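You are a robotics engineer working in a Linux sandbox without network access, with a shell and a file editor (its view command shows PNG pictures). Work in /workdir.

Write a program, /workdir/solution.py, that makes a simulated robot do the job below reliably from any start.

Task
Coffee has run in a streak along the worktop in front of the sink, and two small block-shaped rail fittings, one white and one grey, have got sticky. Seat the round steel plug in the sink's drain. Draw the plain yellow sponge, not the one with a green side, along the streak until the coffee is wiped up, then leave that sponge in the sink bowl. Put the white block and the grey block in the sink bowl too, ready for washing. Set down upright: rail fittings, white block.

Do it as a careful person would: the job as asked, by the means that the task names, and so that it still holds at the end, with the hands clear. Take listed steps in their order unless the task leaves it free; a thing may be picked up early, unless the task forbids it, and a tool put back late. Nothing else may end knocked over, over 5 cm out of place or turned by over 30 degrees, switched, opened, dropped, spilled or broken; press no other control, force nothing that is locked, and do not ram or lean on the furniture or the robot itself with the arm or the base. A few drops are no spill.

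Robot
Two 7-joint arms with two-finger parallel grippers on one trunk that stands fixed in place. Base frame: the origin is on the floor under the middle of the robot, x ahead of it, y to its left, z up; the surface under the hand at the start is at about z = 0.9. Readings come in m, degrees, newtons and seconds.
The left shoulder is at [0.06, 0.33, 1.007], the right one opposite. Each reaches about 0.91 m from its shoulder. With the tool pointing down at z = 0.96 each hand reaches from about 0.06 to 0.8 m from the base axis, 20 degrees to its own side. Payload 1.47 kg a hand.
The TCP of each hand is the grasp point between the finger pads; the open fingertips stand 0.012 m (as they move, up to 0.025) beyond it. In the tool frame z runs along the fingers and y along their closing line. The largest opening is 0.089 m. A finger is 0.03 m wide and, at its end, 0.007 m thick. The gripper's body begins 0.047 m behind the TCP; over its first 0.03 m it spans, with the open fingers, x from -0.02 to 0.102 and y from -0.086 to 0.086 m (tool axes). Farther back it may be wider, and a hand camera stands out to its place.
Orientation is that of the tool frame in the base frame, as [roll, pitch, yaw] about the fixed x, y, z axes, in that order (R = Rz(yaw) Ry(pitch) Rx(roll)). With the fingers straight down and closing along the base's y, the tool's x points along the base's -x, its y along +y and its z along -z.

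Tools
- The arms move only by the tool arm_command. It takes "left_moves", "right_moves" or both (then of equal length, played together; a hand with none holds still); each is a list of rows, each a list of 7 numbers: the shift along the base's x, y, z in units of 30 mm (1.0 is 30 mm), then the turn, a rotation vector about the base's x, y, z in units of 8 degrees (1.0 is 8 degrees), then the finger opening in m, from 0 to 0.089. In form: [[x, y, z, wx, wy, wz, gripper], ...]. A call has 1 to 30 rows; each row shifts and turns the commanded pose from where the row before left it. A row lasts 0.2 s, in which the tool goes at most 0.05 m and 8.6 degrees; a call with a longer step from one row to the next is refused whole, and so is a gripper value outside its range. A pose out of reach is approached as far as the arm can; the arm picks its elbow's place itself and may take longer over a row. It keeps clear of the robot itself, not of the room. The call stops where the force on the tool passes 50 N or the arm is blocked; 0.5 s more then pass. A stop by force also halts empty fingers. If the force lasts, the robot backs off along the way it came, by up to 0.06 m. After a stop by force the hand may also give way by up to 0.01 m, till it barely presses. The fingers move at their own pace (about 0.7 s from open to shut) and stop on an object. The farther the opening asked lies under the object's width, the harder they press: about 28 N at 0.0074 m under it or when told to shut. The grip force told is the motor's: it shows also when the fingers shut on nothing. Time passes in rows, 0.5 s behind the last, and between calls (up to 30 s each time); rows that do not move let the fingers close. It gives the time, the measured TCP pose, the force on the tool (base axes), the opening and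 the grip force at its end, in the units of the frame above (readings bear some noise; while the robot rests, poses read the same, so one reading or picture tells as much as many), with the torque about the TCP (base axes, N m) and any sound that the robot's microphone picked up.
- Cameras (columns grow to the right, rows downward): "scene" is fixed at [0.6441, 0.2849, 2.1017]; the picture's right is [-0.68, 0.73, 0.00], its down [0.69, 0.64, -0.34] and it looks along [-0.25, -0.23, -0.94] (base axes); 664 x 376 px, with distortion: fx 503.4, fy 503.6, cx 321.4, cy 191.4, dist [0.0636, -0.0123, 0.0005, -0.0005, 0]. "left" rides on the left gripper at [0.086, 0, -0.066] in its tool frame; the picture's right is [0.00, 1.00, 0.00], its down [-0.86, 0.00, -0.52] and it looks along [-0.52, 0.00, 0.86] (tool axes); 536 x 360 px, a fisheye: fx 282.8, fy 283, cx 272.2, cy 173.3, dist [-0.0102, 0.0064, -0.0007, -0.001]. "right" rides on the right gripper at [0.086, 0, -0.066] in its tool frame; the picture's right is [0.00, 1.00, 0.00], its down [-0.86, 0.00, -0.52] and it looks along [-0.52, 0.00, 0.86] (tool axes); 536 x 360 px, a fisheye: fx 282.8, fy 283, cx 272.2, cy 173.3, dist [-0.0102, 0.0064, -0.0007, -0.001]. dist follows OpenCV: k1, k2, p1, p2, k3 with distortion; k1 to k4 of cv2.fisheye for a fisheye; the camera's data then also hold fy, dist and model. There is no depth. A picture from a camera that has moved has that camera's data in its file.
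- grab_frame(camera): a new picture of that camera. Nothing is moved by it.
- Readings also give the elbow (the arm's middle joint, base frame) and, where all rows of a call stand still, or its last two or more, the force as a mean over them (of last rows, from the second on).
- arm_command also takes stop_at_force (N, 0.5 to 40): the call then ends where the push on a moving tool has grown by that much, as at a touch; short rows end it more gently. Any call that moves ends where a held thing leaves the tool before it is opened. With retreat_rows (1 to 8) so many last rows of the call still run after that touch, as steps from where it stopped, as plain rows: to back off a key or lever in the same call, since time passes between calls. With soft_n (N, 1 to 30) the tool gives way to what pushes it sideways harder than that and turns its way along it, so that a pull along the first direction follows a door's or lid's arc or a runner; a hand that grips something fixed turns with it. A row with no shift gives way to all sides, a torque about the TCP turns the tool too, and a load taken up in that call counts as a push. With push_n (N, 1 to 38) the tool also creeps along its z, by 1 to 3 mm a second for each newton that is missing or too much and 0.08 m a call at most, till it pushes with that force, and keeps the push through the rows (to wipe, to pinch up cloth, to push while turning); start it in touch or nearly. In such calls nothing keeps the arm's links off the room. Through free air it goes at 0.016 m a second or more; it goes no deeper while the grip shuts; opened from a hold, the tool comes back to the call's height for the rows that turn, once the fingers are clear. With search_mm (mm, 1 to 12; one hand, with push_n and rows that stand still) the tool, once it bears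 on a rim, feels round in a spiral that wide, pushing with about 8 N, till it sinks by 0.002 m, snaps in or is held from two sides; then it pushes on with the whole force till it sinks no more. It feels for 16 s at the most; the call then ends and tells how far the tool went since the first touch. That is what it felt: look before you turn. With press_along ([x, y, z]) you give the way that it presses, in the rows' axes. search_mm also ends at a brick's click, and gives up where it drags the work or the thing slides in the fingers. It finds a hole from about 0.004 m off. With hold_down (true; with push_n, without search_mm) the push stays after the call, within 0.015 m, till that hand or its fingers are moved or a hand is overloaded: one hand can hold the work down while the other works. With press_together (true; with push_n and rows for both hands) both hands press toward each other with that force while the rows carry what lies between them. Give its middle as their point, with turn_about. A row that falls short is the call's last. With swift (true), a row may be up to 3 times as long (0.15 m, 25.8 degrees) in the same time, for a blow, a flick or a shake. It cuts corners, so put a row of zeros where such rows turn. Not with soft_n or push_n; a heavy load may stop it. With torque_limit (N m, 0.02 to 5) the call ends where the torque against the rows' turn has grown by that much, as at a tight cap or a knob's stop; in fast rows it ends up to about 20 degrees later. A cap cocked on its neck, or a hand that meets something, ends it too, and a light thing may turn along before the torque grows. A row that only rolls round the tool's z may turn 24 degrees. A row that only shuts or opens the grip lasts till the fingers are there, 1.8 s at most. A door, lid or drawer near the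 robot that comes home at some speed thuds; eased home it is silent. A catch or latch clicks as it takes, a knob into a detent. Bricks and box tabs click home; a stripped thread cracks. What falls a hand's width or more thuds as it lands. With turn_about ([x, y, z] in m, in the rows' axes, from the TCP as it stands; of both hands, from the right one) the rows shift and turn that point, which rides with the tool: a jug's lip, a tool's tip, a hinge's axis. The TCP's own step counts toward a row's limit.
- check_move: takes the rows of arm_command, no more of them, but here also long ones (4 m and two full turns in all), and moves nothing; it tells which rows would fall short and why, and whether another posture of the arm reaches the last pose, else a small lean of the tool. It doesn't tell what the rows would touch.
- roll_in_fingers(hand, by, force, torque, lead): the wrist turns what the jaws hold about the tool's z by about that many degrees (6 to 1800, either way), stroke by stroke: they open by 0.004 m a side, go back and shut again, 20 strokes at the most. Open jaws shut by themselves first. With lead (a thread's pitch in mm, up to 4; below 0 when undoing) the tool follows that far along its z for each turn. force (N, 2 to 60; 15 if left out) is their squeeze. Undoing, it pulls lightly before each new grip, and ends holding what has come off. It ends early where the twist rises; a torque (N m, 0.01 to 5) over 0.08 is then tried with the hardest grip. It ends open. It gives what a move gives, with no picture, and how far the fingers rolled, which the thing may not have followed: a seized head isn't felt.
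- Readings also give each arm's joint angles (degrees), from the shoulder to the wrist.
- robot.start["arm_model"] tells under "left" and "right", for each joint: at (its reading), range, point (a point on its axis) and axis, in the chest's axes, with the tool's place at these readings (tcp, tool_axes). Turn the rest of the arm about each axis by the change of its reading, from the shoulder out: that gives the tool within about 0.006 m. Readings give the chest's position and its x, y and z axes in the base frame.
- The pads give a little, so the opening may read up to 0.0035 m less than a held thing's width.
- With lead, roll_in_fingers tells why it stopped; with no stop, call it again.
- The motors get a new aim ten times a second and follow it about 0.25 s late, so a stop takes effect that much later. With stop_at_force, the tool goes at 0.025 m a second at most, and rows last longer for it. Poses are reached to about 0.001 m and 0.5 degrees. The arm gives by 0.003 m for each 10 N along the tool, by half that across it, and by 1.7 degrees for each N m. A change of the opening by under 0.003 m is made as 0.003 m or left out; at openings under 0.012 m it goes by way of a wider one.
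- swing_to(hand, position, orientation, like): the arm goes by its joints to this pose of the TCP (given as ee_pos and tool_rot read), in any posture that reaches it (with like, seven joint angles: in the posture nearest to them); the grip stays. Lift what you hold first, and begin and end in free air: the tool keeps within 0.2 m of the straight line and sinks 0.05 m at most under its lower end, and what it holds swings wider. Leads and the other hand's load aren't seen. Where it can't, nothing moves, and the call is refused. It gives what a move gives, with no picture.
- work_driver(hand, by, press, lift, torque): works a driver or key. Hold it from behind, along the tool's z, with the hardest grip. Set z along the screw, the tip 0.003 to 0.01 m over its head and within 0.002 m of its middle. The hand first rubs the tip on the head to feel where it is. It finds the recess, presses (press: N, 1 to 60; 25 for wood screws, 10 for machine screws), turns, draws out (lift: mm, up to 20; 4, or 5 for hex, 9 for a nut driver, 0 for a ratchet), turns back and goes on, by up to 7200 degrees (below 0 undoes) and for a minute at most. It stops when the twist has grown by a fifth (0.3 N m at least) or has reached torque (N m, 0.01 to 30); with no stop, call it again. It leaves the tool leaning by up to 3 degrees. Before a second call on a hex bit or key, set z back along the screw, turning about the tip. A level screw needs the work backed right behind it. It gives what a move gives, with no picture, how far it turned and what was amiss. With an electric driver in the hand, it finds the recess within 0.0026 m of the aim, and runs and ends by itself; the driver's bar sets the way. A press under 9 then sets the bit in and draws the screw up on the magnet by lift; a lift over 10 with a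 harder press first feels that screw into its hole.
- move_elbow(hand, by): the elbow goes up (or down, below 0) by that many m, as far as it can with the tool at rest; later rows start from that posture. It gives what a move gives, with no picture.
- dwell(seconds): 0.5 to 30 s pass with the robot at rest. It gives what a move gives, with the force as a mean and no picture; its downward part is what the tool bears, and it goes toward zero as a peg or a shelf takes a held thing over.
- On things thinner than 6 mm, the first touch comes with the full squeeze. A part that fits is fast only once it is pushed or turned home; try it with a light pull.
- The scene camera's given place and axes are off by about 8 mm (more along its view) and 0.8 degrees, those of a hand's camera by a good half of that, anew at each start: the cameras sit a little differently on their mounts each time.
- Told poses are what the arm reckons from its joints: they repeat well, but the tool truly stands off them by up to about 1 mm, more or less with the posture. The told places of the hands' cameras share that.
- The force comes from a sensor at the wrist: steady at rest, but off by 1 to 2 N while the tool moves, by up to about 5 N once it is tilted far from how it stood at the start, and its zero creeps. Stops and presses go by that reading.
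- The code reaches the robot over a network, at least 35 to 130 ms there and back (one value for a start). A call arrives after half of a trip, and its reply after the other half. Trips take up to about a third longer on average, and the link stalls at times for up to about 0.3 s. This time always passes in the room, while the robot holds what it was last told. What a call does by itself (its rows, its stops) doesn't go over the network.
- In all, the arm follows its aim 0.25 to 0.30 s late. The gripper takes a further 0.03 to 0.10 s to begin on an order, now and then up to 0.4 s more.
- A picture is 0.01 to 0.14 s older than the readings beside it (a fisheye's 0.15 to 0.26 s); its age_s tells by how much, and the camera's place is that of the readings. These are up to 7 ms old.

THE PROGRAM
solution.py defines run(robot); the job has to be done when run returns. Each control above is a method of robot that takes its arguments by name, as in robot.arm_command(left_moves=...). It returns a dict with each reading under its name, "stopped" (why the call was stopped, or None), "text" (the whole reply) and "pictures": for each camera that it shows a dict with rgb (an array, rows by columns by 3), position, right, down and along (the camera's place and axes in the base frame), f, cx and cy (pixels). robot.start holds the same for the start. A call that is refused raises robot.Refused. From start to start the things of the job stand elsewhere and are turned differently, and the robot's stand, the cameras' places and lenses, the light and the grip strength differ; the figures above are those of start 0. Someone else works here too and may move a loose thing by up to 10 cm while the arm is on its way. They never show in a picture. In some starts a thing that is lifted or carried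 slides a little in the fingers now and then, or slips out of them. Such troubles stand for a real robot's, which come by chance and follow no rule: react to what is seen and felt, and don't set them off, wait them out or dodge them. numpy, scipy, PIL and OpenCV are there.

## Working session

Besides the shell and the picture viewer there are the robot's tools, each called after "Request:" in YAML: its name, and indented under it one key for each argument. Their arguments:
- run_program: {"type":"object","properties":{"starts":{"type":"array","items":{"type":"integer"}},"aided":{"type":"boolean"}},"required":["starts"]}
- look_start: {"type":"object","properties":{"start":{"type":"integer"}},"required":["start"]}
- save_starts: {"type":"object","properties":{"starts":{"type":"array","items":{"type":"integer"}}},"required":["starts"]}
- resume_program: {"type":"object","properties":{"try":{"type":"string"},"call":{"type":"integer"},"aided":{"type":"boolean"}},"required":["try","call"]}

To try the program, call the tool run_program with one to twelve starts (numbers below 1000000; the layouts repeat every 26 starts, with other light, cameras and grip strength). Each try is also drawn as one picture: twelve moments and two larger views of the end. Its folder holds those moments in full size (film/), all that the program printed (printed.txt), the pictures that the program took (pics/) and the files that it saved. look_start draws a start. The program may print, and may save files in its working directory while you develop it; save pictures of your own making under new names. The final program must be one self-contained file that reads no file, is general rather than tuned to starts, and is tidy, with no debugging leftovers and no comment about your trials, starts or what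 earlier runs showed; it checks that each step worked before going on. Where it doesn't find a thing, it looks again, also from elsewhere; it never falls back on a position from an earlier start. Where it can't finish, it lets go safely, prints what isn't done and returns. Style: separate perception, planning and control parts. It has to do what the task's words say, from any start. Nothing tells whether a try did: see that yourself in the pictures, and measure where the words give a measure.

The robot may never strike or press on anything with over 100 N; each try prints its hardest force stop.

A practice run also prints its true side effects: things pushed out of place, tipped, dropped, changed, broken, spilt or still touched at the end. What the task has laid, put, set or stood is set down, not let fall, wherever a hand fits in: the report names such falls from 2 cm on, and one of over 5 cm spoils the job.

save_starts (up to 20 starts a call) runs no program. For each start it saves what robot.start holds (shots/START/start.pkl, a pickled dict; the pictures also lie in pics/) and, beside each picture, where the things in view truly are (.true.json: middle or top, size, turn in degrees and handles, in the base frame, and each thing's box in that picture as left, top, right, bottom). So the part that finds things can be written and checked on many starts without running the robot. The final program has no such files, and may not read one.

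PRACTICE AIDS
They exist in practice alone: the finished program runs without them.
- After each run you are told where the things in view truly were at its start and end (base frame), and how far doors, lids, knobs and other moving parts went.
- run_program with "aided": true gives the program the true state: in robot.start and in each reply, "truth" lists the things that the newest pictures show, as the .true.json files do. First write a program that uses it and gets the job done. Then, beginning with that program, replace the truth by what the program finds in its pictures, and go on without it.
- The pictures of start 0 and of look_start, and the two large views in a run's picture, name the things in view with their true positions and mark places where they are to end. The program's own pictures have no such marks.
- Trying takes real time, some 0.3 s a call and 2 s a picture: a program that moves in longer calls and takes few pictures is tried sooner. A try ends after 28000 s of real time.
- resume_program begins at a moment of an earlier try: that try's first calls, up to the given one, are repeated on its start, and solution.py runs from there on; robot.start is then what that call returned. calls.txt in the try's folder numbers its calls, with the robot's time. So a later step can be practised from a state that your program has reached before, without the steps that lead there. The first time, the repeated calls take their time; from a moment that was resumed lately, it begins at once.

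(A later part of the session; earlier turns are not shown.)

Request:
run_program:
  starts: [274,275,276,277,278,279,280,281,282,283,284,285]

```text
start 274: the program ran to its end; ended at 336 s after 210 calls; force stops 0; side effects: none; picture: runs/024_start274/film.png
truly, at the start (base frame, m): sink plug middle [0.363, 0.219, 0.912], turned 45.0 degrees; sink drain top [0.485, -0.001, 0.754], turned -90.0 degrees; yellow sponge middle [0.44, -0.29, 0.916]; sink bowl top [0.485, -0.001, 0.754], turned -90.0 degrees; rail bracket middle [0.46, 0.255, 0.926], turned -90.0 degrees; rail end block middle [0.531, 0.229, 0.927], turned -109.0 degrees; lid middle [0.538, 0.344, 1.153], turned -76.0 degrees; white edging strip middle [0.288, 0.318, 0.906], turned -75.0 degrees; ironing water bottle middle [0.538, 0.344, 1.031], turned -76.0 degrees; white edging strip middle [0.335, 0.359, 0.906], turned -66.0 degrees; limescale spray trigger middle [0.495, 0.472, 1.129], turned to -0.0 degrees (shut 0.0, open 24.0); degreaser spray trigger middle [0.631, 0.327, 1.099], turned to -0.0 degrees (shut 0.0, open 24.0); limescale spray middle [0.5, 0.436, 1.036], turned -82.0 degrees; nail brush middle [0.26, -0.29, 0.917], turned -75.0 degrees; white edging strip middle [0.365, 0.422, 0.906], turned -67.0 degrees; sink tap lever middle [0.668, 0.151, 0.992], turned to -0.0 degrees (shut 0.0, open 60.0)
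truly, at the end (base frame, m): sink plug middle [0.486, -0.001, 0.762], turned 45.0 degrees; sink drain top [0.485, -0.001, 0.754], turned -90.0 degrees; yellow sponge middle [0.405, -0.064, 0.77]; sink bowl top [0.485, -0.001, 0.754], turned -90.0 degrees; rail bracket middle [0.584, 0.02, 0.776], turned -89.0 degrees; rail end block middle [0.403, 0.062, 0.777], turned -38.0 degrees; lid middle [0.538, 0.344, 1.153], turned -76.0 degrees; sponge middle [0.3, -0.5, 0.916]; limescale spray middle [0.5, 0.436, 1.036], turned -82.0 degrees; nail brush middle [0.26, -0.29, 0.917], turned -75.0 degrees; white edging strip middle [0.335, 0.359, 0.906], turned -66.0 degrees; white edging strip middle [0.365, 0.422, 0.906], turned -67.0 degrees; ironing water bottle middle [0.538, 0.344, 1.031], turned -76.0 degrees; white edging strip middle [0.288, 0.318, 0.906], turned -75.0 degrees; tap aerator middle [0.31, -0.65, 0.908], turned -90.0 degrees; ultrasonic bath time button middle [0.402, -0.7, 0.946], slid to -0.0 (shut 0.0, open 0.003)
truly, parts that move: limescale spray trigger turns from 0 (shut) to 24 (open) degrees: -0 at the start, -0 to -0 on the way, -0 at the end; degreaser spray trigger turns from 0 (shut) to 24 (open) degrees: -0 at the start, -0 to -0 on the way, -0 at the end; sink tap lever turns from 0 (shut) to 60 (open) degrees: -0 at the start, -0 to -0 on the way, -0 at the end; crank washer crank turns from 0 (shut) to 360 (open) degrees: 0 at the start, 0 to 0 on the way, 0 at the end; ultrasonic bath time button slides from 0 (shut) to 3 (open) mm: -0 at the start, -0 to -0 on the way, -0 at the end; ultrasonic bath lid turns from 0 (shut) to 105 (open) degrees: -0 at the start, -0 to -0 on the way, -0 at the end; white sink drawer slides from 0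 (shut) to 330 (open) mm: 0 at the start, 0 to 0 on the way, 0 at the end

start 275: the program ran to its end; ended at 357 s after 215 calls; force stops 0; side effects: none; picture: runs/024_start275/film.png
truly, at the start (base frame, m): sink plug middle [0.345, 0.228, 0.912], turned -90.0 degrees; sink drain top [0.485, -0.001, 0.754], turned -90.0 degrees; yellow sponge middle [0.44, -0.29, 0.916]; sink bowl top [0.485, -0.001, 0.754], turned -90.0 degrees; rail bracket middle [0.447, 0.23, 0.926], turned -64.0 degrees; rail end block middle [0.676, 0.258, 0.927], turned -119.0 degrees; lid middle [0.538, 0.344, 1.153], turned -76.0 degrees; ironing water bottle middle [0.538, 0.344, 1.031], turned -76.0 degrees; limescale spray trigger middle [0.495, 0.472, 1.129], turned to -0.0 degrees (shut 0.0, open 24.0); white edging strip middle [0.288, 0.317, 0.906], turned -75.0 degrees; degreaser spray trigger middle [0.631, 0.327, 1.099], turned to -0.0 degrees (shut 0.0, open 24.0); white edging strip middle [0.335, 0.358, 0.906], turned -66.0 degrees; nail brush middle [0.26, -0.29, 0.917], turned -75.0 degrees; limescale spray middle [0.5, 0.436, 1.036], turned -82.0 degrees; white edging strip middle [0.366, 0.421, 0.906], turned -66.0 degrees; sink tap lever middle [0.668, 0.151, 0.992], turned to -0.0 degrees (shut 0.0, open 60.0)
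truly, at the end (base frame, m): sink plug middle [0.485, -0.001, 0.762], turned -91.0 degrees; sink drain top [0.485, -0.001, 0.754], turned -90.0 degrees; yellow sponge middle [0.405, -0.06, 0.77]; sink bowl top [0.485, -0.001, 0.754], turned -90.0 degrees; rail bracket middle [0.565, 0.057, 0.776], turned -48.0 degrees; rail end block middle [0.405, 0.059, 0.777], turned -134.0 degrees; lid middle [0.538, 0.344, 1.153], turned -76.0 degrees; sponge middle [0.3, -0.5, 0.916]; limescale spray middle [0.5, 0.436, 1.036], turned -82.0 degrees; nail brush middle [0.26, -0.29, 0.917], turned -75.0 degrees; white edging strip middle [0.335, 0.358, 0.906], turned -66.0 degrees; white edging strip middle [0.366, 0.421, 0.906], turned -66.0 degrees; ironing water bottle middle [0.538, 0.344, 1.031], turned -76.0 degrees; white edging strip middle [0.288, 0.317, 0.906], turned -75.0 degrees; tap aerator middle [0.31, -0.65, 0.908], turned -90.0 degrees; degreaser spray trigger middle [0.631, 0.327, 1.099], turned to -0.0 degrees (shut 0.0, open 24.0)
truly, parts that move: limescale spray trigger turns from 0 (shut) to 24 (open) degrees: -0 at the start, -0 to -0 on the way, -0 at the end; degreaser spray trigger turns from 0 (shut) to 24 (open) degrees: -0 at the start, -0 to -0 on the way, -0 at the end; sink tap lever turns from 0 (shut) to 60 (open) degrees: -0 at the start, -0 to -0 on the way, -0 at the end; white sink drawer slides from 0 (shut) to 330 (open) mm: 0 at the start, 0 to 0 on the way, 0 at the end; crank washer crank turns from 0 (shut) to 360 (open) degrees: 0 at the start, 0 to 0 on the way, 0 at the end; ultrasonic bath time button slides from 0 (shut) to 3 (open) mm: -0 at the start, -0 to -0 on the way, -0 at the end; ultrasonic bath lid turns from 0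 (shut) to 105 (open) degrees: -0 at the start, -0 to -0 on the way, -0 at the end

start 276: the program ran to its end; ended at 349 s after 210 calls; force stops 0; side effects: none; picture: runs/024_start276/film.png
truly, at the start (base frame, m): sink plug middle [0.303, 0.162, 0.912], turned -14.0 degrees; sink drain top [0.485, -0.051, 0.754], turned -90.0 degrees; yellow sponge middle [0.44, -0.34, 0.916]; sink bowl top [0.485, -0.051, 0.754], turned -90.0 degrees; rail bracket middle [0.424, 0.412, 0.926], turned 71.0 degrees; rail end block middle [0.577, 0.183, 0.927], turned -61.0 degrees; lid middle [0.538, 0.294, 1.153], turned -76.0 degrees; ironing water bottle middle [0.538, 0.294, 1.031], turned -76.0 degrees; white edging strip middle [0.288, 0.267, 0.906], turned -75.0 degrees; white edging strip middle [0.335, 0.308, 0.906], turned -66.0 degrees; degreaser spray trigger middle [0.631, 0.277, 1.099], turned to -0.0 degrees (shut 0.0, open 24.0); limescale spray trigger middle [0.495, 0.422, 1.129], turned to -0.0 degrees (shut 0.0, open 24.0); limescale spray middle [0.5, 0.386, 1.036], turned -82.0 degrees; white edging strip middle [0.366, 0.371, 0.906], turned -66.0 degrees; sink tap lever middle [0.668, 0.101, 0.992], turned to -0.0 degrees (shut 0.0, open 60.0); degreaser spray middle [0.635, 0.308, 1.018], turned 82.0 degrees
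truly, at the end (base frame, m): sink plug middle [0.486, -0.05, 0.762], turned -14.0 degrees; sink drain top [0.485, -0.051, 0.754], turned -90.0 degrees; yellow sponge middle [0.405, -0.112, 0.77]; sink bowl top [0.485, -0.051, 0.754], turned -90.0 degrees; rail bracket middle [0.424, 0.033, 0.776], turned -168.0 degrees; rail end block middle [0.585, -0.009, 0.777], turned -38.0 degrees; lid middle [0.538, 0.294, 1.153], turned -76.0 degrees; sponge middle [0.3, -0.55, 0.916]; nail brush middle [0.26, -0.34, 0.917], turned -75.0 degrees; limescale spray middle [0.5, 0.386, 1.036], turned -82.0 degrees; white edging strip middle [0.366, 0.371, 0.906], turned -66.0 degrees; white edging strip middle [0.335, 0.308, 0.906], turned -66.0 degrees; ironing water bottle middle [0.538, 0.294, 1.031], turned -76.0 degrees; white edging strip middle [0.288, 0.267, 0.906], turned -75.0 degrees; crank washer crank middle [0.64, -0.451, 1.057], turned to 0.0 degrees (shut 0.0, open 360.0); tap aerator middle [0.31, -0.7, 0.908], turned -90.0 degrees
truly, parts that move: degreaser spray trigger turns from 0 (shut) to 24 (open) degrees: -0 at the start, -0 to -0 on the way, -0 at the end; limescale spray trigger turns from 0 (shut) to 24 (open) degrees: -0 at the start, -0 to -0 on the way, -0 at the end; sink tap lever turns from 0 (shut) to 60 (open) degrees: -0 at the start, -0 to -0 on the way, -0 at the end; crank washer crank turns from 0 (shut) to 360 (open) degrees: 0 at the start, 0 to 0 on the way, 0 at the end; ultrasonic bath time button slides from 0 (shut) to 3 (open) mm: -0 at the start, -0 to -0 on the way, -0 at the end; white sink drawer slides from 0 (shut) to 330 (open) mm: 0 at the start, 0 to 0 on the way, 0 at the end

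start 277: the program ran to its end; ended at 335 s after 209 calls; force stops 1, the hardest at 50 N; side effects: none; picture: runs/024_start277/film.png
truly, at the start (base frame, m): sink plug middle [0.315, 0.158, 0.912], turned 13.0 degrees; sink drain top [0.485, -0.051, 0.754], turned -90.0 degrees; yellow sponge middle [0.44, -0.34, 0.916]; sink bowl top [0.485, -0.051, 0.754], turned -90.0 degrees; rail bracket middle [0.468, 0.186, 0.926], turned -58.0 degrees; rail end block middle [0.589, 0.212, 0.927], turned 13.0 degrees; lid middle [0.538, 0.294, 1.153], turned -76.0 degrees; nail brush middle [0.26, -0.34, 0.917], turned -75.0 degrees; ironing water bottle middle [0.538, 0.294, 1.031], turned -76.0 degrees; degreaser spray trigger middle [0.631, 0.277, 1.099], turned to -0.0 degrees (shut 0.0, open 24.0); limescale spray trigger middle [0.495, 0.422, 1.129], turned to -0.0 degrees (shut 0.0, open 24.0); white edging strip middle [0.288, 0.267, 0.906], turned -75.0 degrees; limescale spray middle [0.5, 0.386, 1.036], turned -82.0 degrees; white edging strip middle [0.335, 0.308, 0.906], turned -66.0 degrees; sink tap lever middle [0.668, 0.101, 0.992], turned to -0.0 degrees (shut 0.0, open 60.0); degreaser spray middle [0.635, 0.308, 1.018], turned 82.0 degrees
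truly, at the end (base frame, m): sink plug middle [0.486, -0.05, 0.762], turned 13.0 degrees; sink drain top [0.485, -0.051, 0.754], turned -90.0 degrees; yellow sponge middle [0.406, -0.112, 0.77]; sink bowl top [0.485, -0.051, 0.754], turned -90.0 degrees; rail bracket middle [0.405, 0.01, 0.776], turned 47.0 degrees; rail end block middle [0.592, -0.052, 0.777], turned -89.0 degrees; lid middle [0.538, 0.294, 1.153], turned -76.0 degrees; sponge middle [0.3, -0.55, 0.916]; nail brush middle [0.26, -0.34, 0.917], turned -75.0 degrees; limescale spray middle [0.5, 0.386, 1.036], turned -82.0 degrees; white edging strip middle [0.366, 0.371, 0.906], turned -66.0 degrees; white edging strip middle [0.335, 0.308, 0.906], turned -66.0 degrees; ironing water bottle middle [0.538, 0.294, 1.031], turned -76.0 degrees; white edging strip middle [0.288, 0.267, 0.906], turned -75.0 degrees; crank washer crank middle [0.64, -0.451, 1.057], turned to 0.0 degrees (shut 0.0, open 360.0); tap aerator middle [0.31, -0.7, 0.908], turned -90.0 degrees
truly, parts that move: degreaser spray trigger turns from 0 (shut) to 24 (open) degrees: -0 at the start, -0 to -0 on the way, -0 at the end; limescale spray trigger turns from 0 (shut) to 24 (open) degrees: -0 at the start, -0 to -0 on the way, -0 at the end; sink tap lever turns from 0 (shut) to 60 (open) degrees: -0 at the start, -0 to -0 on the way, -0 at the end; crank washer crank turns from 0 (shut) to 360 (open) degrees: 0 at the start, 0 to 0 on the way, 0 at the end; ultrasonic bath time button slides from 0 (shut) to 3 (open) mm: -0 at the start, -0 to -0 on the way, -0 at the end; white sink drawer slides from 0 (shut) to 330 (open) mm: 0 at the start, 0 to 0 on the way, 0 at the end
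Setback in standing the grey block in the bowl: the left arm was stopped on its way: stopped in row 18 (left hand): the force on the tool passed its limit at 50 N (the readings are from after the stop); the commanded pose is now the measured one

start 278: the program ran to its end; ended at 338 s after 210 calls; force stops 0; side effects: none; picture: runs/024_start278/film.png
truly, at the start (base frame, m): sink plug middle [0.36, 0.217, 0.912], turned 134.0 degrees; sink drain top [0.485, -0.001, 0.754], turned -90.0 degrees; yellow sponge middle [0.44, -0.29, 0.916]; sink bowl top [0.485, -0.001, 0.754], turned -90.0 degrees; rail bracket middle [0.46, 0.255, 0.926], turned -90.0 degrees; rail end block middle [0.562, 0.222, 0.927], turned 87.0 degrees; lid middle [0.538, 0.344, 1.153], turned -76.0 degrees; ironing water bottle middle [0.538, 0.344, 1.031], turned -76.0 degrees; white edging strip middle [0.288, 0.318, 0.906], turned -75.0 degrees; white edging strip middle [0.335, 0.359, 0.906], turned -66.0 degrees; nail brush middle [0.26, -0.29, 0.917], turned -75.0 degrees; degreaser spray trigger middle [0.631, 0.327, 1.099], turned to -0.0 degrees (shut 0.0, open 24.0); limescale spray trigger middle [0.495, 0.472, 1.129], turned to -0.0 degrees (shut 0.0, open 24.0); limescale spray middle [0.5, 0.436, 1.036], turned -82.0 degrees; white edging strip middle [0.365, 0.422, 0.906], turned -67.0 degrees; sink tap lever middle [0.668, 0.151, 0.992], turned to -0.0 degrees (shut 0.0, open 60.0)
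truly, at the end (base frame, m): sink plug middle [0.485, 0.0, 0.762], turned 134.0 degrees; sink drain top [0.485, -0.001, 0.754], turned -90.0 degrees; yellow sponge middle [0.403, -0.061, 0.77]; sink bowl top [0.485, -0.001, 0.754], turned -90.0 degrees; rail bracket middle [0.565, 0.059, 0.776], turned -46.0 degrees; rail end block middle [0.585, -0.041, 0.777], turned 103.0 degrees; lid middle [0.538, 0.344, 1.153], turned -76.0 degrees; sponge middle [0.3, -0.5, 0.916]; limescale spray middle [0.5, 0.436, 1.036], turned -82.0 degrees; nail brush middle [0.26, -0.29, 0.917], turned -75.0 degrees; white edging strip middle [0.335, 0.359, 0.906], turned -66.0 degrees; white edging strip middle [0.365, 0.422, 0.906], turned -67.0 degrees; ironing water bottle middle [0.538, 0.344, 1.031], turned -76.0 degrees; white edging strip middle [0.288, 0.318, 0.906], turned -75.0 degrees; tap aerator middle [0.31, -0.65, 0.908], turned -90.0 degrees; ultrasonic bath time button middle [0.402, -0.7, 0.946], slid to -0.0 (shut 0.0, open 0.003)
truly, parts that move: degreaser spray trigger turns from 0 (shut) to 24 (open) degrees: -0 at the start, -0 to -0 on the way, -0 at the end; limescale spray trigger turns from 0 (shut) to 24 (open) degrees: -0 at the start, -0 to -0 on the way, -0 at the end; sink tap lever turns from 0 (shut) to 60 (open) degrees: -0 at the start, -0 to -0 on the way, -0 at the end; crank washer crank turns from 0 (shut) to 360 (open) degrees: 0 at the start, 0 to 0 on the way, 0 at the end; ultrasonic bath time button slides from 0 (shut) to 3 (open) mm: -0 at the start, -0 to -0 on the way, -0 at the end; white sink drawer slides from 0 (shut) to 330 (open) mm: 0 at the start, 0 to 0 on the way, 0 at the end; ultrasonic bath lid turns from 0 (shut) to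 105 (open) degrees: -0 at the start, -0 to -0 on the way, -0 at the end

start 279: the program ran to its end; ended at 355 s after 210 calls; force stops 0; side effects: none; picture: runs/024_start279/film.png
truly, at the start (base frame, m): sink plug middle [0.382, 0.165, 0.912], turned 80.0 degrees; sink drain top [0.485, -0.051, 0.754], turned -90.0 degrees; yellow sponge middle [0.44, -0.34, 0.916]; sink bowl top [0.485, -0.051, 0.754], turned -90.0 degrees; rail bracket middle [0.46, 0.205, 0.926], turned -90.0 degrees; rail end block middle [0.603, 0.157, 0.927], turned -65.0 degrees; lid middle [0.538, 0.294, 1.153], turned -76.0 degrees; ironing water bottle middle [0.538, 0.294, 1.031], turned -76.0 degrees; white edging strip middle [0.288, 0.267, 0.906], turned -75.0 degrees; white edging strip middle [0.335, 0.309, 0.906], turned -66.0 degrees; limescale spray trigger middle [0.495, 0.422, 1.129], turned to -0.0 degrees (shut 0.0, open 24.0); degreaser spray trigger middle [0.631, 0.277, 1.099], turned to -0.0 degrees (shut 0.0, open 24.0); limescale spray middle [0.5, 0.386, 1.036], turned -82.0 degrees; white edging strip middle [0.365, 0.371, 0.906], turned -67.0 degrees; nail brush middle [0.26, -0.34, 0.917], turned -75.0 degrees; sink tap lever middle [0.668, 0.101, 0.992], turned to -0.0 degrees (shut 0.0, open 60.0)
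truly, at the end (base frame, m): sink plug middle [0.486, -0.051, 0.762], turned 80.0 degrees; sink drain top [0.485, -0.051, 0.754], turned -90.0 degrees; yellow sponge middle [0.405, -0.113, 0.77]; sink bowl top [0.485, -0.051, 0.754], turned -90.0 degrees; rail bracket middle [0.404, 0.009, 0.776], turned 43.0 degrees; rail end block middle [0.566, -0.112, 0.777], turned -44.0 degrees; lid middle [0.538, 0.294, 1.153], turned -76.0 degrees; sponge middle [0.3, -0.55, 0.916]; nail brush middle [0.26, -0.34, 0.917], turned -75.0 degrees; limescale spray middle [0.5, 0.386, 1.036], turned -82.0 degrees; white edging strip middle [0.365, 0.371, 0.906], turned -67.0 degrees; white edging strip middle [0.335, 0.311, 0.906], turned -65.0 degrees; ironing water bottle middle [0.538, 0.294, 1.031], turned -76.0 degrees; white edging strip middle [0.288, 0.267, 0.906], turned -75.0 degrees; crank washer crank middle [0.64, -0.451, 1.057], turned to 0.0 degrees (shut 0.0, open 360.0); tap aerator middle [0.31, -0.7, 0.908], turned -90.0 degrees
truly, parts that move: limescale spray trigger turns from 0 (shut) to 24 (open) degrees: -0 at the start, -0 to -0 on the way, -0 at the end; degreaser spray trigger turns from 0 (shut) to 24 (open) degrees: -0 at the start, -0 to -0 on the way, -0 at the end; sink tap lever turns from 0 (shut) to 60 (open) degrees: -0 at the start, -0 to -0 on the way, -0 at the end; crank washer crank turns from 0 (shut) to 360 (open) degrees: 0 at the start, 0 to 0 on the way, 0 at the end; ultrasonic bath time button slides from 0 (shut) to 3 (open) mm: -0 at the start, -0 to -0 on the way, -0 at the end; white sink drawer slides from 0 (shut) to 330 (open) mm: 0 at the start, 0 to 0 on the way, 0 at the end; ultrasonic bath lid turns from 0 (shut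) to 105 (open) degrees: -0 at the start, -0 to -0 on the way, -0 at the end

start 280: the program ran to its end; ended at 327 s after 206 calls; force stops 0; side effects: none; picture: runs/024_start280/film.png
truly, at the start (base frame, m): sink plug middle [0.364, 0.113, 0.912], turned 95.0 degrees; sink drain top [0.485, -0.101, 0.754], turned -90.0 degrees; yellow sponge middle [0.44, -0.39, 0.916]; sink bowl top [0.485, -0.101, 0.754], turned -90.0 degrees; rail bracket middle [0.455, 0.203, 0.926], turned 42.0 degrees; rail end block middle [0.617, 0.158, 0.927], turned -57.0 degrees; lid middle [0.538, 0.244, 1.153], turned -76.0 degrees; ironing water bottle middle [0.538, 0.244, 1.031], turned -76.0 degrees; degreaser spray trigger middle [0.631, 0.227, 1.099], turned to -0.0 degrees (shut 0.0, open 24.0); white edging strip middle [0.288, 0.217, 0.906], turned -75.0 degrees; limescale spray trigger middle [0.495, 0.372, 1.129], turned to -0.0 degrees (shut 0.0, open 24.0); white edging strip middle [0.335, 0.258, 0.906], turned -66.0 degrees; limescale spray middle [0.5, 0.336, 1.036], turned -82.0 degrees; sink tap lever middle [0.668, 0.051, 0.992], turned to -0.0 degrees (shut 0.0, open 60.0); nail brush middle [0.26, -0.39, 0.917], turned -75.0 degrees; white edging strip middle [0.366, 0.321, 0.906], turned -66.0 degrees
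truly, at the end (base frame, m): sink plug middle [0.486, -0.102, 0.762], turned 101.0 degrees; sink drain top [0.485, -0.101, 0.754], turned -90.0 degrees; yellow sponge middle [0.405, -0.161, 0.77]; sink bowl top [0.485, -0.101, 0.754], turned -90.0 degrees; rail bracket middle [0.585, -0.102, 0.776], turned -5.0 degrees; rail end block middle [0.403, -0.04, 0.777], turned -26.0 degrees; nail brush middle [0.26, -0.39, 0.917], turned -75.0 degrees; lid middle [0.538, 0.244, 1.153], turned -76.0 degrees; sponge middle [0.3, -0.6, 0.916]; limescale spray middle [0.5, 0.336, 1.036], turned -82.0 degrees; white edging strip middle [0.366, 0.321, 0.906], turned -66.0 degrees; white edging strip middle [0.335, 0.258, 0.906], turned -66.0 degrees; ironing water bottle middle [0.538, 0.244, 1.031], turned -76.0 degrees; crank washer crank middle [0.64, -0.501, 1.057], turned to 0.0 degrees (shut 0.0, open 360.0); white edging strip middle [0.288, 0.217, 0.906], turned -75.0 degrees; scouring cream bottle middle [0.585, 0.417, 0.981], turned -90.0 degrees
truly, parts that move: degreaser spray trigger turns from 0 (shut) to 24 (open) degrees: -0 at the start, -0 to -0 on the way, -0 at the end; limescale spray trigger turns from 0 (shut) to 24 (open) degrees: -0 at the start, -0 to -0 on the way, -0 at the end; sink tap lever turns from 0 (shut) to 60 (open) degrees: -0 at the start, -0 to -0 on the way, -0 at the end; white sink drawer slides from 0 (shut) to 330 (open) mm: 0 at the start, 0 to 0 on the way, 0 at the end; crank washer crank turns from 0 (shut) to 360 (open) degrees: 0 at the start, 0 to 0 on the way, 0 at the end; ultrasonic bath time button slides from 0 (shut) to 3 (open) mm: -0 at the start, -0 to -0 on the way, -0 at the end

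start 281: the program ran to its end; ended at 381 s after 213 calls; force stops 0; side effects: none; picture: runs/024_start281/film.png
truly, at the start (base frame, m): sink plug middle [0.56, 0.13, 0.912], turned 152.0 degrees; sink drain top [0.485, -0.101, 0.754], turned -90.0 degrees; yellow sponge middle [0.44, -0.39, 0.916]; sink bowl top [0.485, -0.101, 0.754], turned -90.0 degrees; rail bracket middle [0.445, 0.225, 0.926], turned -116.0 degrees; rail end block middle [0.66, 0.165, 0.927], turned 113.0 degrees; lid middle [0.538, 0.244, 1.153], turned -76.0 degrees; ironing water bottle middle [0.538, 0.244, 1.031], turned -76.0 degrees; limescale spray trigger middle [0.495, 0.372, 1.129], turned to -0.0 degrees (shut 0.0, open 24.0); white edging strip middle [0.288, 0.217, 0.906], turned -75.0 degrees; white edging strip middle [0.335, 0.258, 0.906], turned -66.0 degrees; limescale spray middle [0.5, 0.336, 1.036], turned -82.0 degrees; degreaser spray trigger middle [0.631, 0.227, 1.099], turned to -0.0 degrees (shut 0.0, open 24.0); white edging strip middle [0.365, 0.321, 0.906], turned -67.0 degrees; degreaser spray middle [0.635, 0.258, 1.018], turned 82.0 degrees; sink tap lever middle [0.668, 0.051, 0.992], turned to -0.0 degrees (shut 0.0, open 60.0)
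truly, at the end (base frame, m): sink plug middle [0.486, -0.099, 0.762], turned 121.0 degrees; sink drain top [0.485, -0.101, 0.754], turned -90.0 degrees; yellow sponge middle [0.406, -0.161, 0.77]; sink bowl top [0.485, -0.101, 0.754], turned -90.0 degrees; rail bracket middle [0.586, -0.1, 0.776], turned -178.0 degrees; rail end block middle [0.383, -0.039, 0.777], turned -94.0 degrees; nail brush middle [0.26, -0.39, 0.917], turned -75.0 degrees; lid middle [0.538, 0.244, 1.153], turned -76.0 degrees; sponge middle [0.3, -0.6, 0.916]; limescale spray middle [0.5, 0.336, 1.036], turned -82.0 degrees; white edging strip middle [0.365, 0.321, 0.906], turned -67.0 degrees; white edging strip middle [0.335, 0.258, 0.906], turned -66.0 degrees; ironing water bottle middle [0.538, 0.244, 1.031], turned -76.0 degrees; crank washer crank middle [0.64, -0.501, 1.057], turned to 0.0 degrees (shut 0.0, open 360.0); white edging strip middle [0.288, 0.217, 0.906], turned -75.0 degrees; scouring cream bottle middle [0.585, 0.417, 0.981], turned -90.0 degrees
truly, parts that move: limescale spray trigger turns from 0 (shut) to 24 (open) degrees: -0 at the start, -0 to -0 on the way, -0 at the end; degreaser spray trigger turns from 0 (shut) to 24 (open) degrees: -0 at the start, -0 to -0 on the way, -0 at the end; sink tap lever turns from 0 (shut) to 60 (open) degrees: -0 at the start, -0 to -0 on the way, -0 at the end; white sink drawer slides from 0 (shut) to 330 (open) mm: 0 at the start, 0 to 0 on the way, 0 at the end; crank washer crank turns from 0 (shut) to 360 (open) degrees: 0 at the start, 0 to 0 on the way, 0 at the end; ultrasonic bath time button slides from 0 (shut) to 3 (open) mm: -0 at the start, -0 to -0 on the way, -0 at the end

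start 282: the program ran to its end; ended at 329 s after 211 calls; force stops 0; side effects: none; picture: runs/024_start282/film.png
truly, at the start (base frame, m): sink plug middle [0.361, 0.218, 0.912], turned 95.0 degrees; sink drain top [0.485, -0.001, 0.754], turned -90.0 degrees; yellow sponge middle [0.44, -0.29, 0.916]; sink bowl top [0.485, -0.001, 0.754], turned -90.0 degrees; rail bracket middle [0.49, 0.251, 0.926], turned -165.0 degrees; rail end block middle [0.625, 0.217, 0.927], turned 65.0 degrees; lid middle [0.538, 0.344, 1.153], turned -76.0 degrees; ironing water bottle middle [0.538, 0.344, 1.031], turned -76.0 degrees; white edging strip middle [0.288, 0.317, 0.906], turned -75.0 degrees; white edging strip middle [0.335, 0.358, 0.906], turned -66.0 degrees; degreaser spray trigger middle [0.631, 0.327, 1.099], turned to -0.0 degrees (shut 0.0, open 24.0); limescale spray middle [0.5, 0.436, 1.036], turned -82.0 degrees; sink tap lever middle [0.668, 0.151, 0.992], turned to -0.0 degrees (shut 0.0, open 60.0); limescale spray trigger middle [0.495, 0.472, 1.129], turned to -0.0 degrees (shut 0.0, open 24.0); white edging strip middle [0.366, 0.421, 0.906], turned -66.0 degrees; nail brush middle [0.26, -0.29, 0.917], turned -75.0 degrees
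truly, at the end (base frame, m): sink plug middle [0.485, 0.0, 0.762], turned 95.0 degrees; sink drain top [0.485, -0.001, 0.754], turned -90.0 degrees; yellow sponge middle [0.406, -0.062, 0.77]; sink bowl top [0.485, -0.001, 0.754], turned -90.0 degrees; rail bracket middle [0.405, 0.058, 0.776], turned -122.0 degrees; rail end block middle [0.567, -0.063, 0.777], turned 57.0 degrees; lid middle [0.538, 0.344, 1.153], turned -76.0 degrees; sponge middle [0.3, -0.5, 0.916]; limescale spray middle [0.5, 0.436, 1.036], turned -82.0 degrees; nail brush middle [0.26, -0.29, 0.917], turned -75.0 degrees; white edging strip middle [0.335, 0.358, 0.906], turned -66.0 degrees; ironing water bottle middle [0.538, 0.344, 1.031], turned -76.0 degrees; white edging strip middle [0.366, 0.421, 0.906], turned -66.0 degrees; white edging strip middle [0.288, 0.317, 0.906], turned -75.0 degrees; tap aerator middle [0.31, -0.65, 0.908], turned -90.0 degrees; crank washer crank middle [0.64, -0.401, 1.057], turned to 0.0 degrees (shut 0.0, open 360.0)
truly, parts that move: degreaser spray trigger turns from 0 (shut) to 24 (open) degrees: -0 at the start, -0 to -0 on the way, -0 at the end; sink tap lever turns from 0 (shut) to 60 (open) degrees: -0 at the start, -0 to -0 on the way, -0 at the end; limescale spray trigger turns from 0 (shut) to 24 (open) degrees: -0 at the start, -0 to -0 on the way, -0 at the end; crank washer crank turns from 0 (shut) to 360 (open) degrees: 0 at the start, 0 to 0 on the way, 0 at the end; ultrasonic bath time button slides from 0 (shut) to 3 (open) mm: -0 at the start, -0 to -0 on the way, -0 at the end; ultrasonic bath lid turns from 0 (shut) to 105 (open) degrees: -0 at the start, -0 to -0 on the way, -0 at the end; white sink drawer slides from 0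 (shut) to 330 (open) mm: 0 at the start, 0 to 0 on the way, 0 at the end

start 283: the program ran to its end; ended at 339 s after 211 calls; force stops 0; side effects: none; picture: runs/024_start283/film.png
truly, at the start (base frame, m): sink plug middle [0.345, 0.228, 0.912], turned -90.0 degrees; sink drain top [0.485, -0.001, 0.754], turned -90.0 degrees; yellow sponge middle [0.44, -0.29, 0.916]; sink bowl top [0.485, -0.001, 0.754], turned -90.0 degrees; rail bracket middle [0.44, 0.329, 0.926], turned 97.0 degrees; rail end block middle [0.627, 0.228, 0.927], turned -90.0 degrees; lid middle [0.538, 0.344, 1.153], turned -76.0 degrees; ironing water bottle middle [0.538, 0.344, 1.031], turned -76.0 degrees; nail brush middle [0.26, -0.29, 0.917], turned -75.0 degrees; white edging strip middle [0.288, 0.317, 0.906], turned -75.0 degrees; white edging strip middle [0.335, 0.358, 0.906], turned -66.0 degrees; degreaser spray trigger middle [0.631, 0.327, 1.099], turned to -0.0 degrees (shut 0.0, open 24.0); limescale spray trigger middle [0.495, 0.472, 1.129], turned to -0.0 degrees (shut 0.0, open 24.0); limescale spray middle [0.5, 0.436, 1.036], turned -82.0 degrees; white edging strip middle [0.366, 0.421, 0.906], turned -66.0 degrees; sink tap lever middle [0.668, 0.151, 0.992], turned to -0.0 degrees (shut 0.0, open 60.0)
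truly, at the end (base frame, m): sink plug middle [0.485, -0.001, 0.762], turned -93.0 degrees; sink drain top [0.485, -0.001, 0.754], turned -90.0 degrees; yellow sponge middle [0.405, -0.061, 0.77]; sink bowl top [0.485, -0.001, 0.754], turned -90.0 degrees; rail bracket middle [0.585, -0.003, 0.776], turned 98.0 degrees; rail end block middle [0.405, 0.059, 0.777], turned -44.0 degrees; lid middle [0.538, 0.344, 1.153], turned -76.0 degrees; sponge middle [0.3, -0.5, 0.916]; limescale spray middle [0.5, 0.436, 1.036], turned -82.0 degrees; nail brush middle [0.26, -0.29, 0.917], turned -75.0 degrees; white edging strip middle [0.335, 0.358, 0.906], turned -66.0 degrees; white edging strip middle [0.366, 0.421, 0.906], turned -66.0 degrees; ironing water bottle middle [0.538, 0.344, 1.031], turned -76.0 degrees; white edging strip middle [0.288, 0.317, 0.906], turned -75.0 degrees; tap aerator middle [0.31, -0.65, 0.908], turned -90.0 degrees; ultrasonic bath time button middle [0.402, -0.7, 0.946], slid to -0.0 (shut 0.0, open 0.003)
truly, parts that move: degreaser spray trigger turns from 0 (shut) to 24 (open) degrees: -0 at the start, -0 to -0 on the way, -0 at the end; limescale spray trigger turns from 0 (shut) to 24 (open) degrees: -0 at the start, -0 to -0 on the way, -0 at the end; sink tap lever turns from 0 (shut) to 60 (open) degrees: -0 at the start, -0 to -0 on the way, -0 at the end; crank washer crank turns from 0 (shut) to 360 (open) degrees: 0 at the start, 0 to 0 on the way, 0 at the end; ultrasonic bath time button slides from 0 (shut) to 3 (open) mm: -0 at the start, -0 to -0 on the way, -0 at the end; ultrasonic bath lid turns from 0 (shut) to 105 (open) degrees: -0 at the start, -0 to -0 on the way, -0 at the end; white sink drawer slides from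 0 (shut) to 330 (open) mm: 0 at the start, 0 to 0 on the way, 0 at the end

start 284: the program ran to its end; ended at 397 s after 238 calls; force stops 0; side effects: none; picture: runs/024_start284/film.png
truly, at the start (base frame, m): sink plug middle [0.345, 0.178, 0.912], turned -90.0 degrees; sink drain top [0.485, -0.051, 0.754], turned -90.0 degrees; yellow sponge middle [0.44, -0.34, 0.916]; sink bowl top [0.485, -0.051, 0.754], turned -90.0 degrees; rail bracket middle [0.468, 0.202, 0.926], turned -86.0 degrees; rail end block middle [0.53, 0.207, 0.927], turned 70.0 degrees; lid middle [0.538, 0.294, 1.153], turned -76.0 degrees; ironing water bottle middle [0.538, 0.294, 1.031], turned -76.0 degrees; white edging strip middle [0.288, 0.267, 0.906], turned -75.0 degrees; limescale spray trigger middle [0.495, 0.422, 1.129], turned to -0.0 degrees (shut 0.0, open 24.0); degreaser spray trigger middle [0.631, 0.277, 1.099], turned to -0.0 degrees (shut 0.0, open 24.0); white edging strip middle [0.335, 0.308, 0.906], turned -66.0 degrees; limescale spray middle [0.5, 0.386, 1.036], turned -82.0 degrees; white edging strip middle [0.366, 0.371, 0.906], turned -66.0 degrees; sink tap lever middle [0.668, 0.101, 0.992], turned to -0.0 degrees (shut 0.0, open 60.0); degreaser spray middle [0.635, 0.308, 1.018], turned 82.0 degrees
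truly, at the end (base frame, m): sink plug middle [0.485, -0.052, 0.762], turned -93.0 degrees; sink drain top [0.485, -0.051, 0.754], turned -90.0 degrees; yellow sponge middle [0.405, -0.112, 0.77]; sink bowl top [0.485, -0.051, 0.754], turned -90.0 degrees; rail bracket middle [0.405, 0.008, 0.776], turned 48.0 degrees; rail end block middle [0.586, -0.05, 0.777], turned 10.0 degrees; lid middle [0.538, 0.294, 1.153], turned -76.0 degrees; sponge middle [0.3, -0.55, 0.916]; nail brush middle [0.26, -0.34, 0.917], turned -75.0 degrees; limescale spray middle [0.5, 0.386, 1.036], turned -82.0 degrees; white edging strip middle [0.366, 0.371, 0.906], turned -66.0 degrees; white edging strip middle [0.335, 0.308, 0.906], turned -66.0 degrees; ironing water bottle middle [0.538, 0.294, 1.031], turned -76.0 degrees; white edging strip middle [0.288, 0.267, 0.906], turned -75.0 degrees; crank washer crank middle [0.64, -0.451, 1.057], turned to 0.0 degrees (shut 0.0, open 360.0); tap aerator middle [0.31, -0.7, 0.908], turned -90.0 degrees
truly, parts that move: limescale spray trigger turns from 0 (shut) to 24 (open) degrees: -0 at the start, -0 to -0 on the way, -0 at the end; degreaser spray trigger turns from 0 (shut) to 24 (open) degrees: -0 at the start, -0 to -0 on the way, -0 at the end; sink tap lever turns from 0 (shut) to 60 (open) degrees: -0 at the start, -0 to -0 on the way, -0 at the end; crank washer crank turns from 0 (shut) to 360 (open) degrees: 0 at the start, 0 to 0 on the way, 0 at the end; ultrasonic bath time button slides from 0 (shut) to 3 (open) mm: -0 at the start, -0 to -0 on the way, -0 at the end; white sink drawer slides from 0 (shut) to 330 (open) mm: 0 at the start, 0 to 0 on the way, 0 at the end

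start 285: the program ran to its end; ended at 369 s after 211 calls; force stops 0; side effects: none; picture: runs/024_start285/film.png
truly, at the start (base frame, m): sink plug middle [0.345, 0.228, 0.912], turned -90.0 degrees; sink drain top [0.485, -0.001, 0.754], turned -90.0 degrees; yellow sponge middle [0.44, -0.29, 0.916]; sink bowl top [0.485, -0.001, 0.754], turned -90.0 degrees; rail bracket middle [0.439, 0.234, 0.926], turned 163.0 degrees; rail end block middle [0.737, 0.336, 0.927], turned 57.0 degrees; lid middle [0.538, 0.344, 1.153], turned -76.0 degrees; ironing water bottle middle [0.538, 0.344, 1.031], turned -76.0 degrees; white edging strip middle [0.288, 0.317, 0.906], turned -75.0 degrees; white edging strip middle [0.335, 0.358, 0.906], turned -66.0 degrees; limescale spray trigger middle [0.495, 0.472, 1.129], turned to -0.0 degrees (shut 0.0, open 24.0); degreaser spray trigger middle [0.631, 0.327, 1.099], turned to -0.0 degrees (shut 0.0, open 24.0); nail brush middle [0.26, -0.29, 0.917], turned -75.0 degrees; limescale spray middle [0.5, 0.436, 1.036], turned -82.0 degrees; white edging strip middle [0.366, 0.421, 0.906], turned -66.0 degrees; sink tap lever middle [0.668, 0.151, 0.992], turned to -0.0 degrees (shut 0.0, open 60.0)
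truly, at the end (base frame, m): sink plug middle [0.485, -0.001, 0.762], turned -90.0 degrees; sink drain top [0.485, -0.001, 0.754], turned -90.0 degrees; yellow sponge middle [0.406, -0.062, 0.77]; sink bowl top [0.485, -0.001, 0.754], turned -90.0 degrees; rail bracket middle [0.405, 0.059, 0.776], turned -121.0 degrees; rail end block middle [0.593, -0.019, 0.777], turned 6.0 degrees; lid middle [0.538, 0.344, 1.153], turned -76.0 degrees; sponge middle [0.3, -0.5, 0.916]; nail brush middle [0.26, -0.29, 0.917], turned -75.0 degrees; limescale spray middle [0.5, 0.436, 1.036], turned -82.0 degrees; white edging strip middle [0.335, 0.358, 0.906], turned -66.0 degrees; white edging strip middle [0.366, 0.421, 0.906], turned -66.0 degrees; ironing water bottle middle [0.538, 0.344, 1.031], turned -76.0 degrees; white edging strip middle [0.288, 0.317, 0.906], turned -75.0 degrees; tap aerator middle [0.31, -0.65, 0.908], turned -90.0 degrees; degreaser spray trigger middle [0.631, 0.327, 1.099], turned to -0.0 degrees (shut 0.0, open 24.0)
truly, parts that move: limescale spray trigger turns from 0 (shut) to 24 (open) degrees: -0 at the start, -0 to -0 on the way, -0 at the end; degreaser spray trigger turns from 0 (shut) to 24 (open) degrees: -0 at the start, -0 to -0 on the way, -0 at the end; sink tap lever turns from 0 (shut) to 60 (open) degrees: -0 at the start, -0 to -0 on the way, -0 at the end; crank washer crank turns from 0 (shut) to 360 (open) degrees: 0 at the start, 0 to 0 on the way, 0 at the end; ultrasonic bath time button slides from 0 (shut) to 3 (open) mm: -0 at the start, -0 to -0 on the way, -0 at the end; ultrasonic bath lid turns from 0 (shut) to 105 (open) degrees: -0 at the start, -0 to -0 on the way, -0 at the end; white sink drawer slides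 from 0 (shut) to 330 (open) mm: 0 at the start, 0 to 0 on the way, 0 at the end
```

```bash
cd /workdir; ls; md5sum solution.py; cat src/*.py | md5sum; wc -l solution.py; ls -d */ | head -50; find . -maxdepth 3 -name "024_start277*"
```

```text
dev
pics
runs
shots
solution.py
src
start0
da9e180e02a44919daab3fe1dbc95fc6  solution.py
da9e180e02a44919daab3fe1dbc95fc6  -
1608 solution.py
dev/
pics/
runs/
shots/
src/
start0/
./runs/024_start277
```

```bash
cd /workdir/runs/024_start277; ls; cat printed.txt; ls film; ls pics | wc -l; grep -n "" calls.txt | tail -90 | cut -c1-260
```

```text
calls.txt
film
film.png
pics
printed.txt
solution.py
Setback in standing the grey block in the bowl: the left arm was stopped on its way: stopped in row 18 (left hand): the force on the tool passed its limit at 50 N (the readings are from after the stop); the commanded pose is now the measured one
00_0s.png
01_18s.png
02_41s.png
03_59s.png
04_87s.png
05_113s.png
06_136s.png
07_171s.png
08_203s.png
09_240s.png
10_300s.png
11_335s.png
106
120:120 198.7 s arm_command
121:121 199.8 s dwell
122:122 199.9 s grab_frame
123:123 201.5 s arm_command
124:124 202.6 s dwell
125:125 202.6 s grab_frame
126:126 204.8 s arm_command
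127:127 205.8 s dwell
128:128 205.9 s grab_frame
129:129 210.8 s arm_command
130:130 213.9 s arm_command
131:131 215.0 s dwell
132:132 215.1 s grab_frame
133:133 217.5 s arm_command
134:134 218.6 s dwell
135:135 218.6 s grab_frame
136:136 220.2 s arm_command
137:137 221.2 s dwell
138:138 221.3 s grab_frame
139:139 224.2 s arm_command
140:140 225.3 s dwell
141:141 225.4 s grab_frame
142:142 228.1 s arm_command
143:143 229.2 s dwell
144:144 229.3 s grab_frame
145:145 233.3 s arm_command
146:146 235.3 s arm_command
147:147 236.4 s dwell
148:148 236.5 s grab_frame
149:149 239.7 s arm_command
150:150 241.6 s arm_command
151:151 242.6 s arm_command
152:152 244.7 s arm_command
153:153 250.4 s arm_command
154:154 253.4 s arm_command
155:155 254.4 s arm_command
156:156 256.5 s arm_command
157:157 257.6 s dwell
158:158 257.6 s grab_frame
159:159 262.1 s arm_command
160:160 263.1 s arm_command
161:161 264.2 s dwell
162:162 264.3 s grab_frame
163:163 265.9 s arm_command
164:164 267.0 s dwell
165:165 267.1 s grab_frame
166:166 269.3 s arm_command
167:167 270.4 s dwell
168:168 270.4 s grab_frame
169:169 274.3 s arm_command
170:170 275.4 s dwell
171:171 275.5 s grab_frame
172:172 277.8 s arm_command
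173:173 278.9 s dwell
174:174 279.0 s grab_frame
175:175 280.6 s arm_command
176:176 281.7 s dwell
177:177 281.8 s grab_frame
178:178 284.8 s arm_command
179:179 285.8 s dwell
180:180 285.9 s grab_frame
181:181 288.0 s arm_command
182:182 289.1 s dwell
183:183 289.3 s grab_frame
184:184 296.0 s arm_command
185:185 299.7 s arm_command
186:186 300.7 s dwell
187:187 300.8 s grab_frame
188:188 304.1 s arm_command
189:189 305.3 s arm_command
190:190 306.5 s arm_command
191:191 308.5 s arm_command
192:192 314.3 s arm_command
193:193 315.4 s arm_command
194:194 316.7 s arm_command
195:195 317.7 s arm_command
196:196 319.2 s arm_command
197:197 320.2 s dwell
198:198 320.3 s grab_frame
199:199 322.3 s arm_command
200:200 323.3 s arm_command
201:201 324.4 s dwell
202:202 324.4 s grab_frame
203:203 325.9 s arm_command
204:204 327.0 s dwell
205:205 327.1 s grab_frame
206:206 329.2 s arm_command
207:207 330.3 s dwell
208:208 330.4 s grab_frame
209:209 335.4 s arm_command
```

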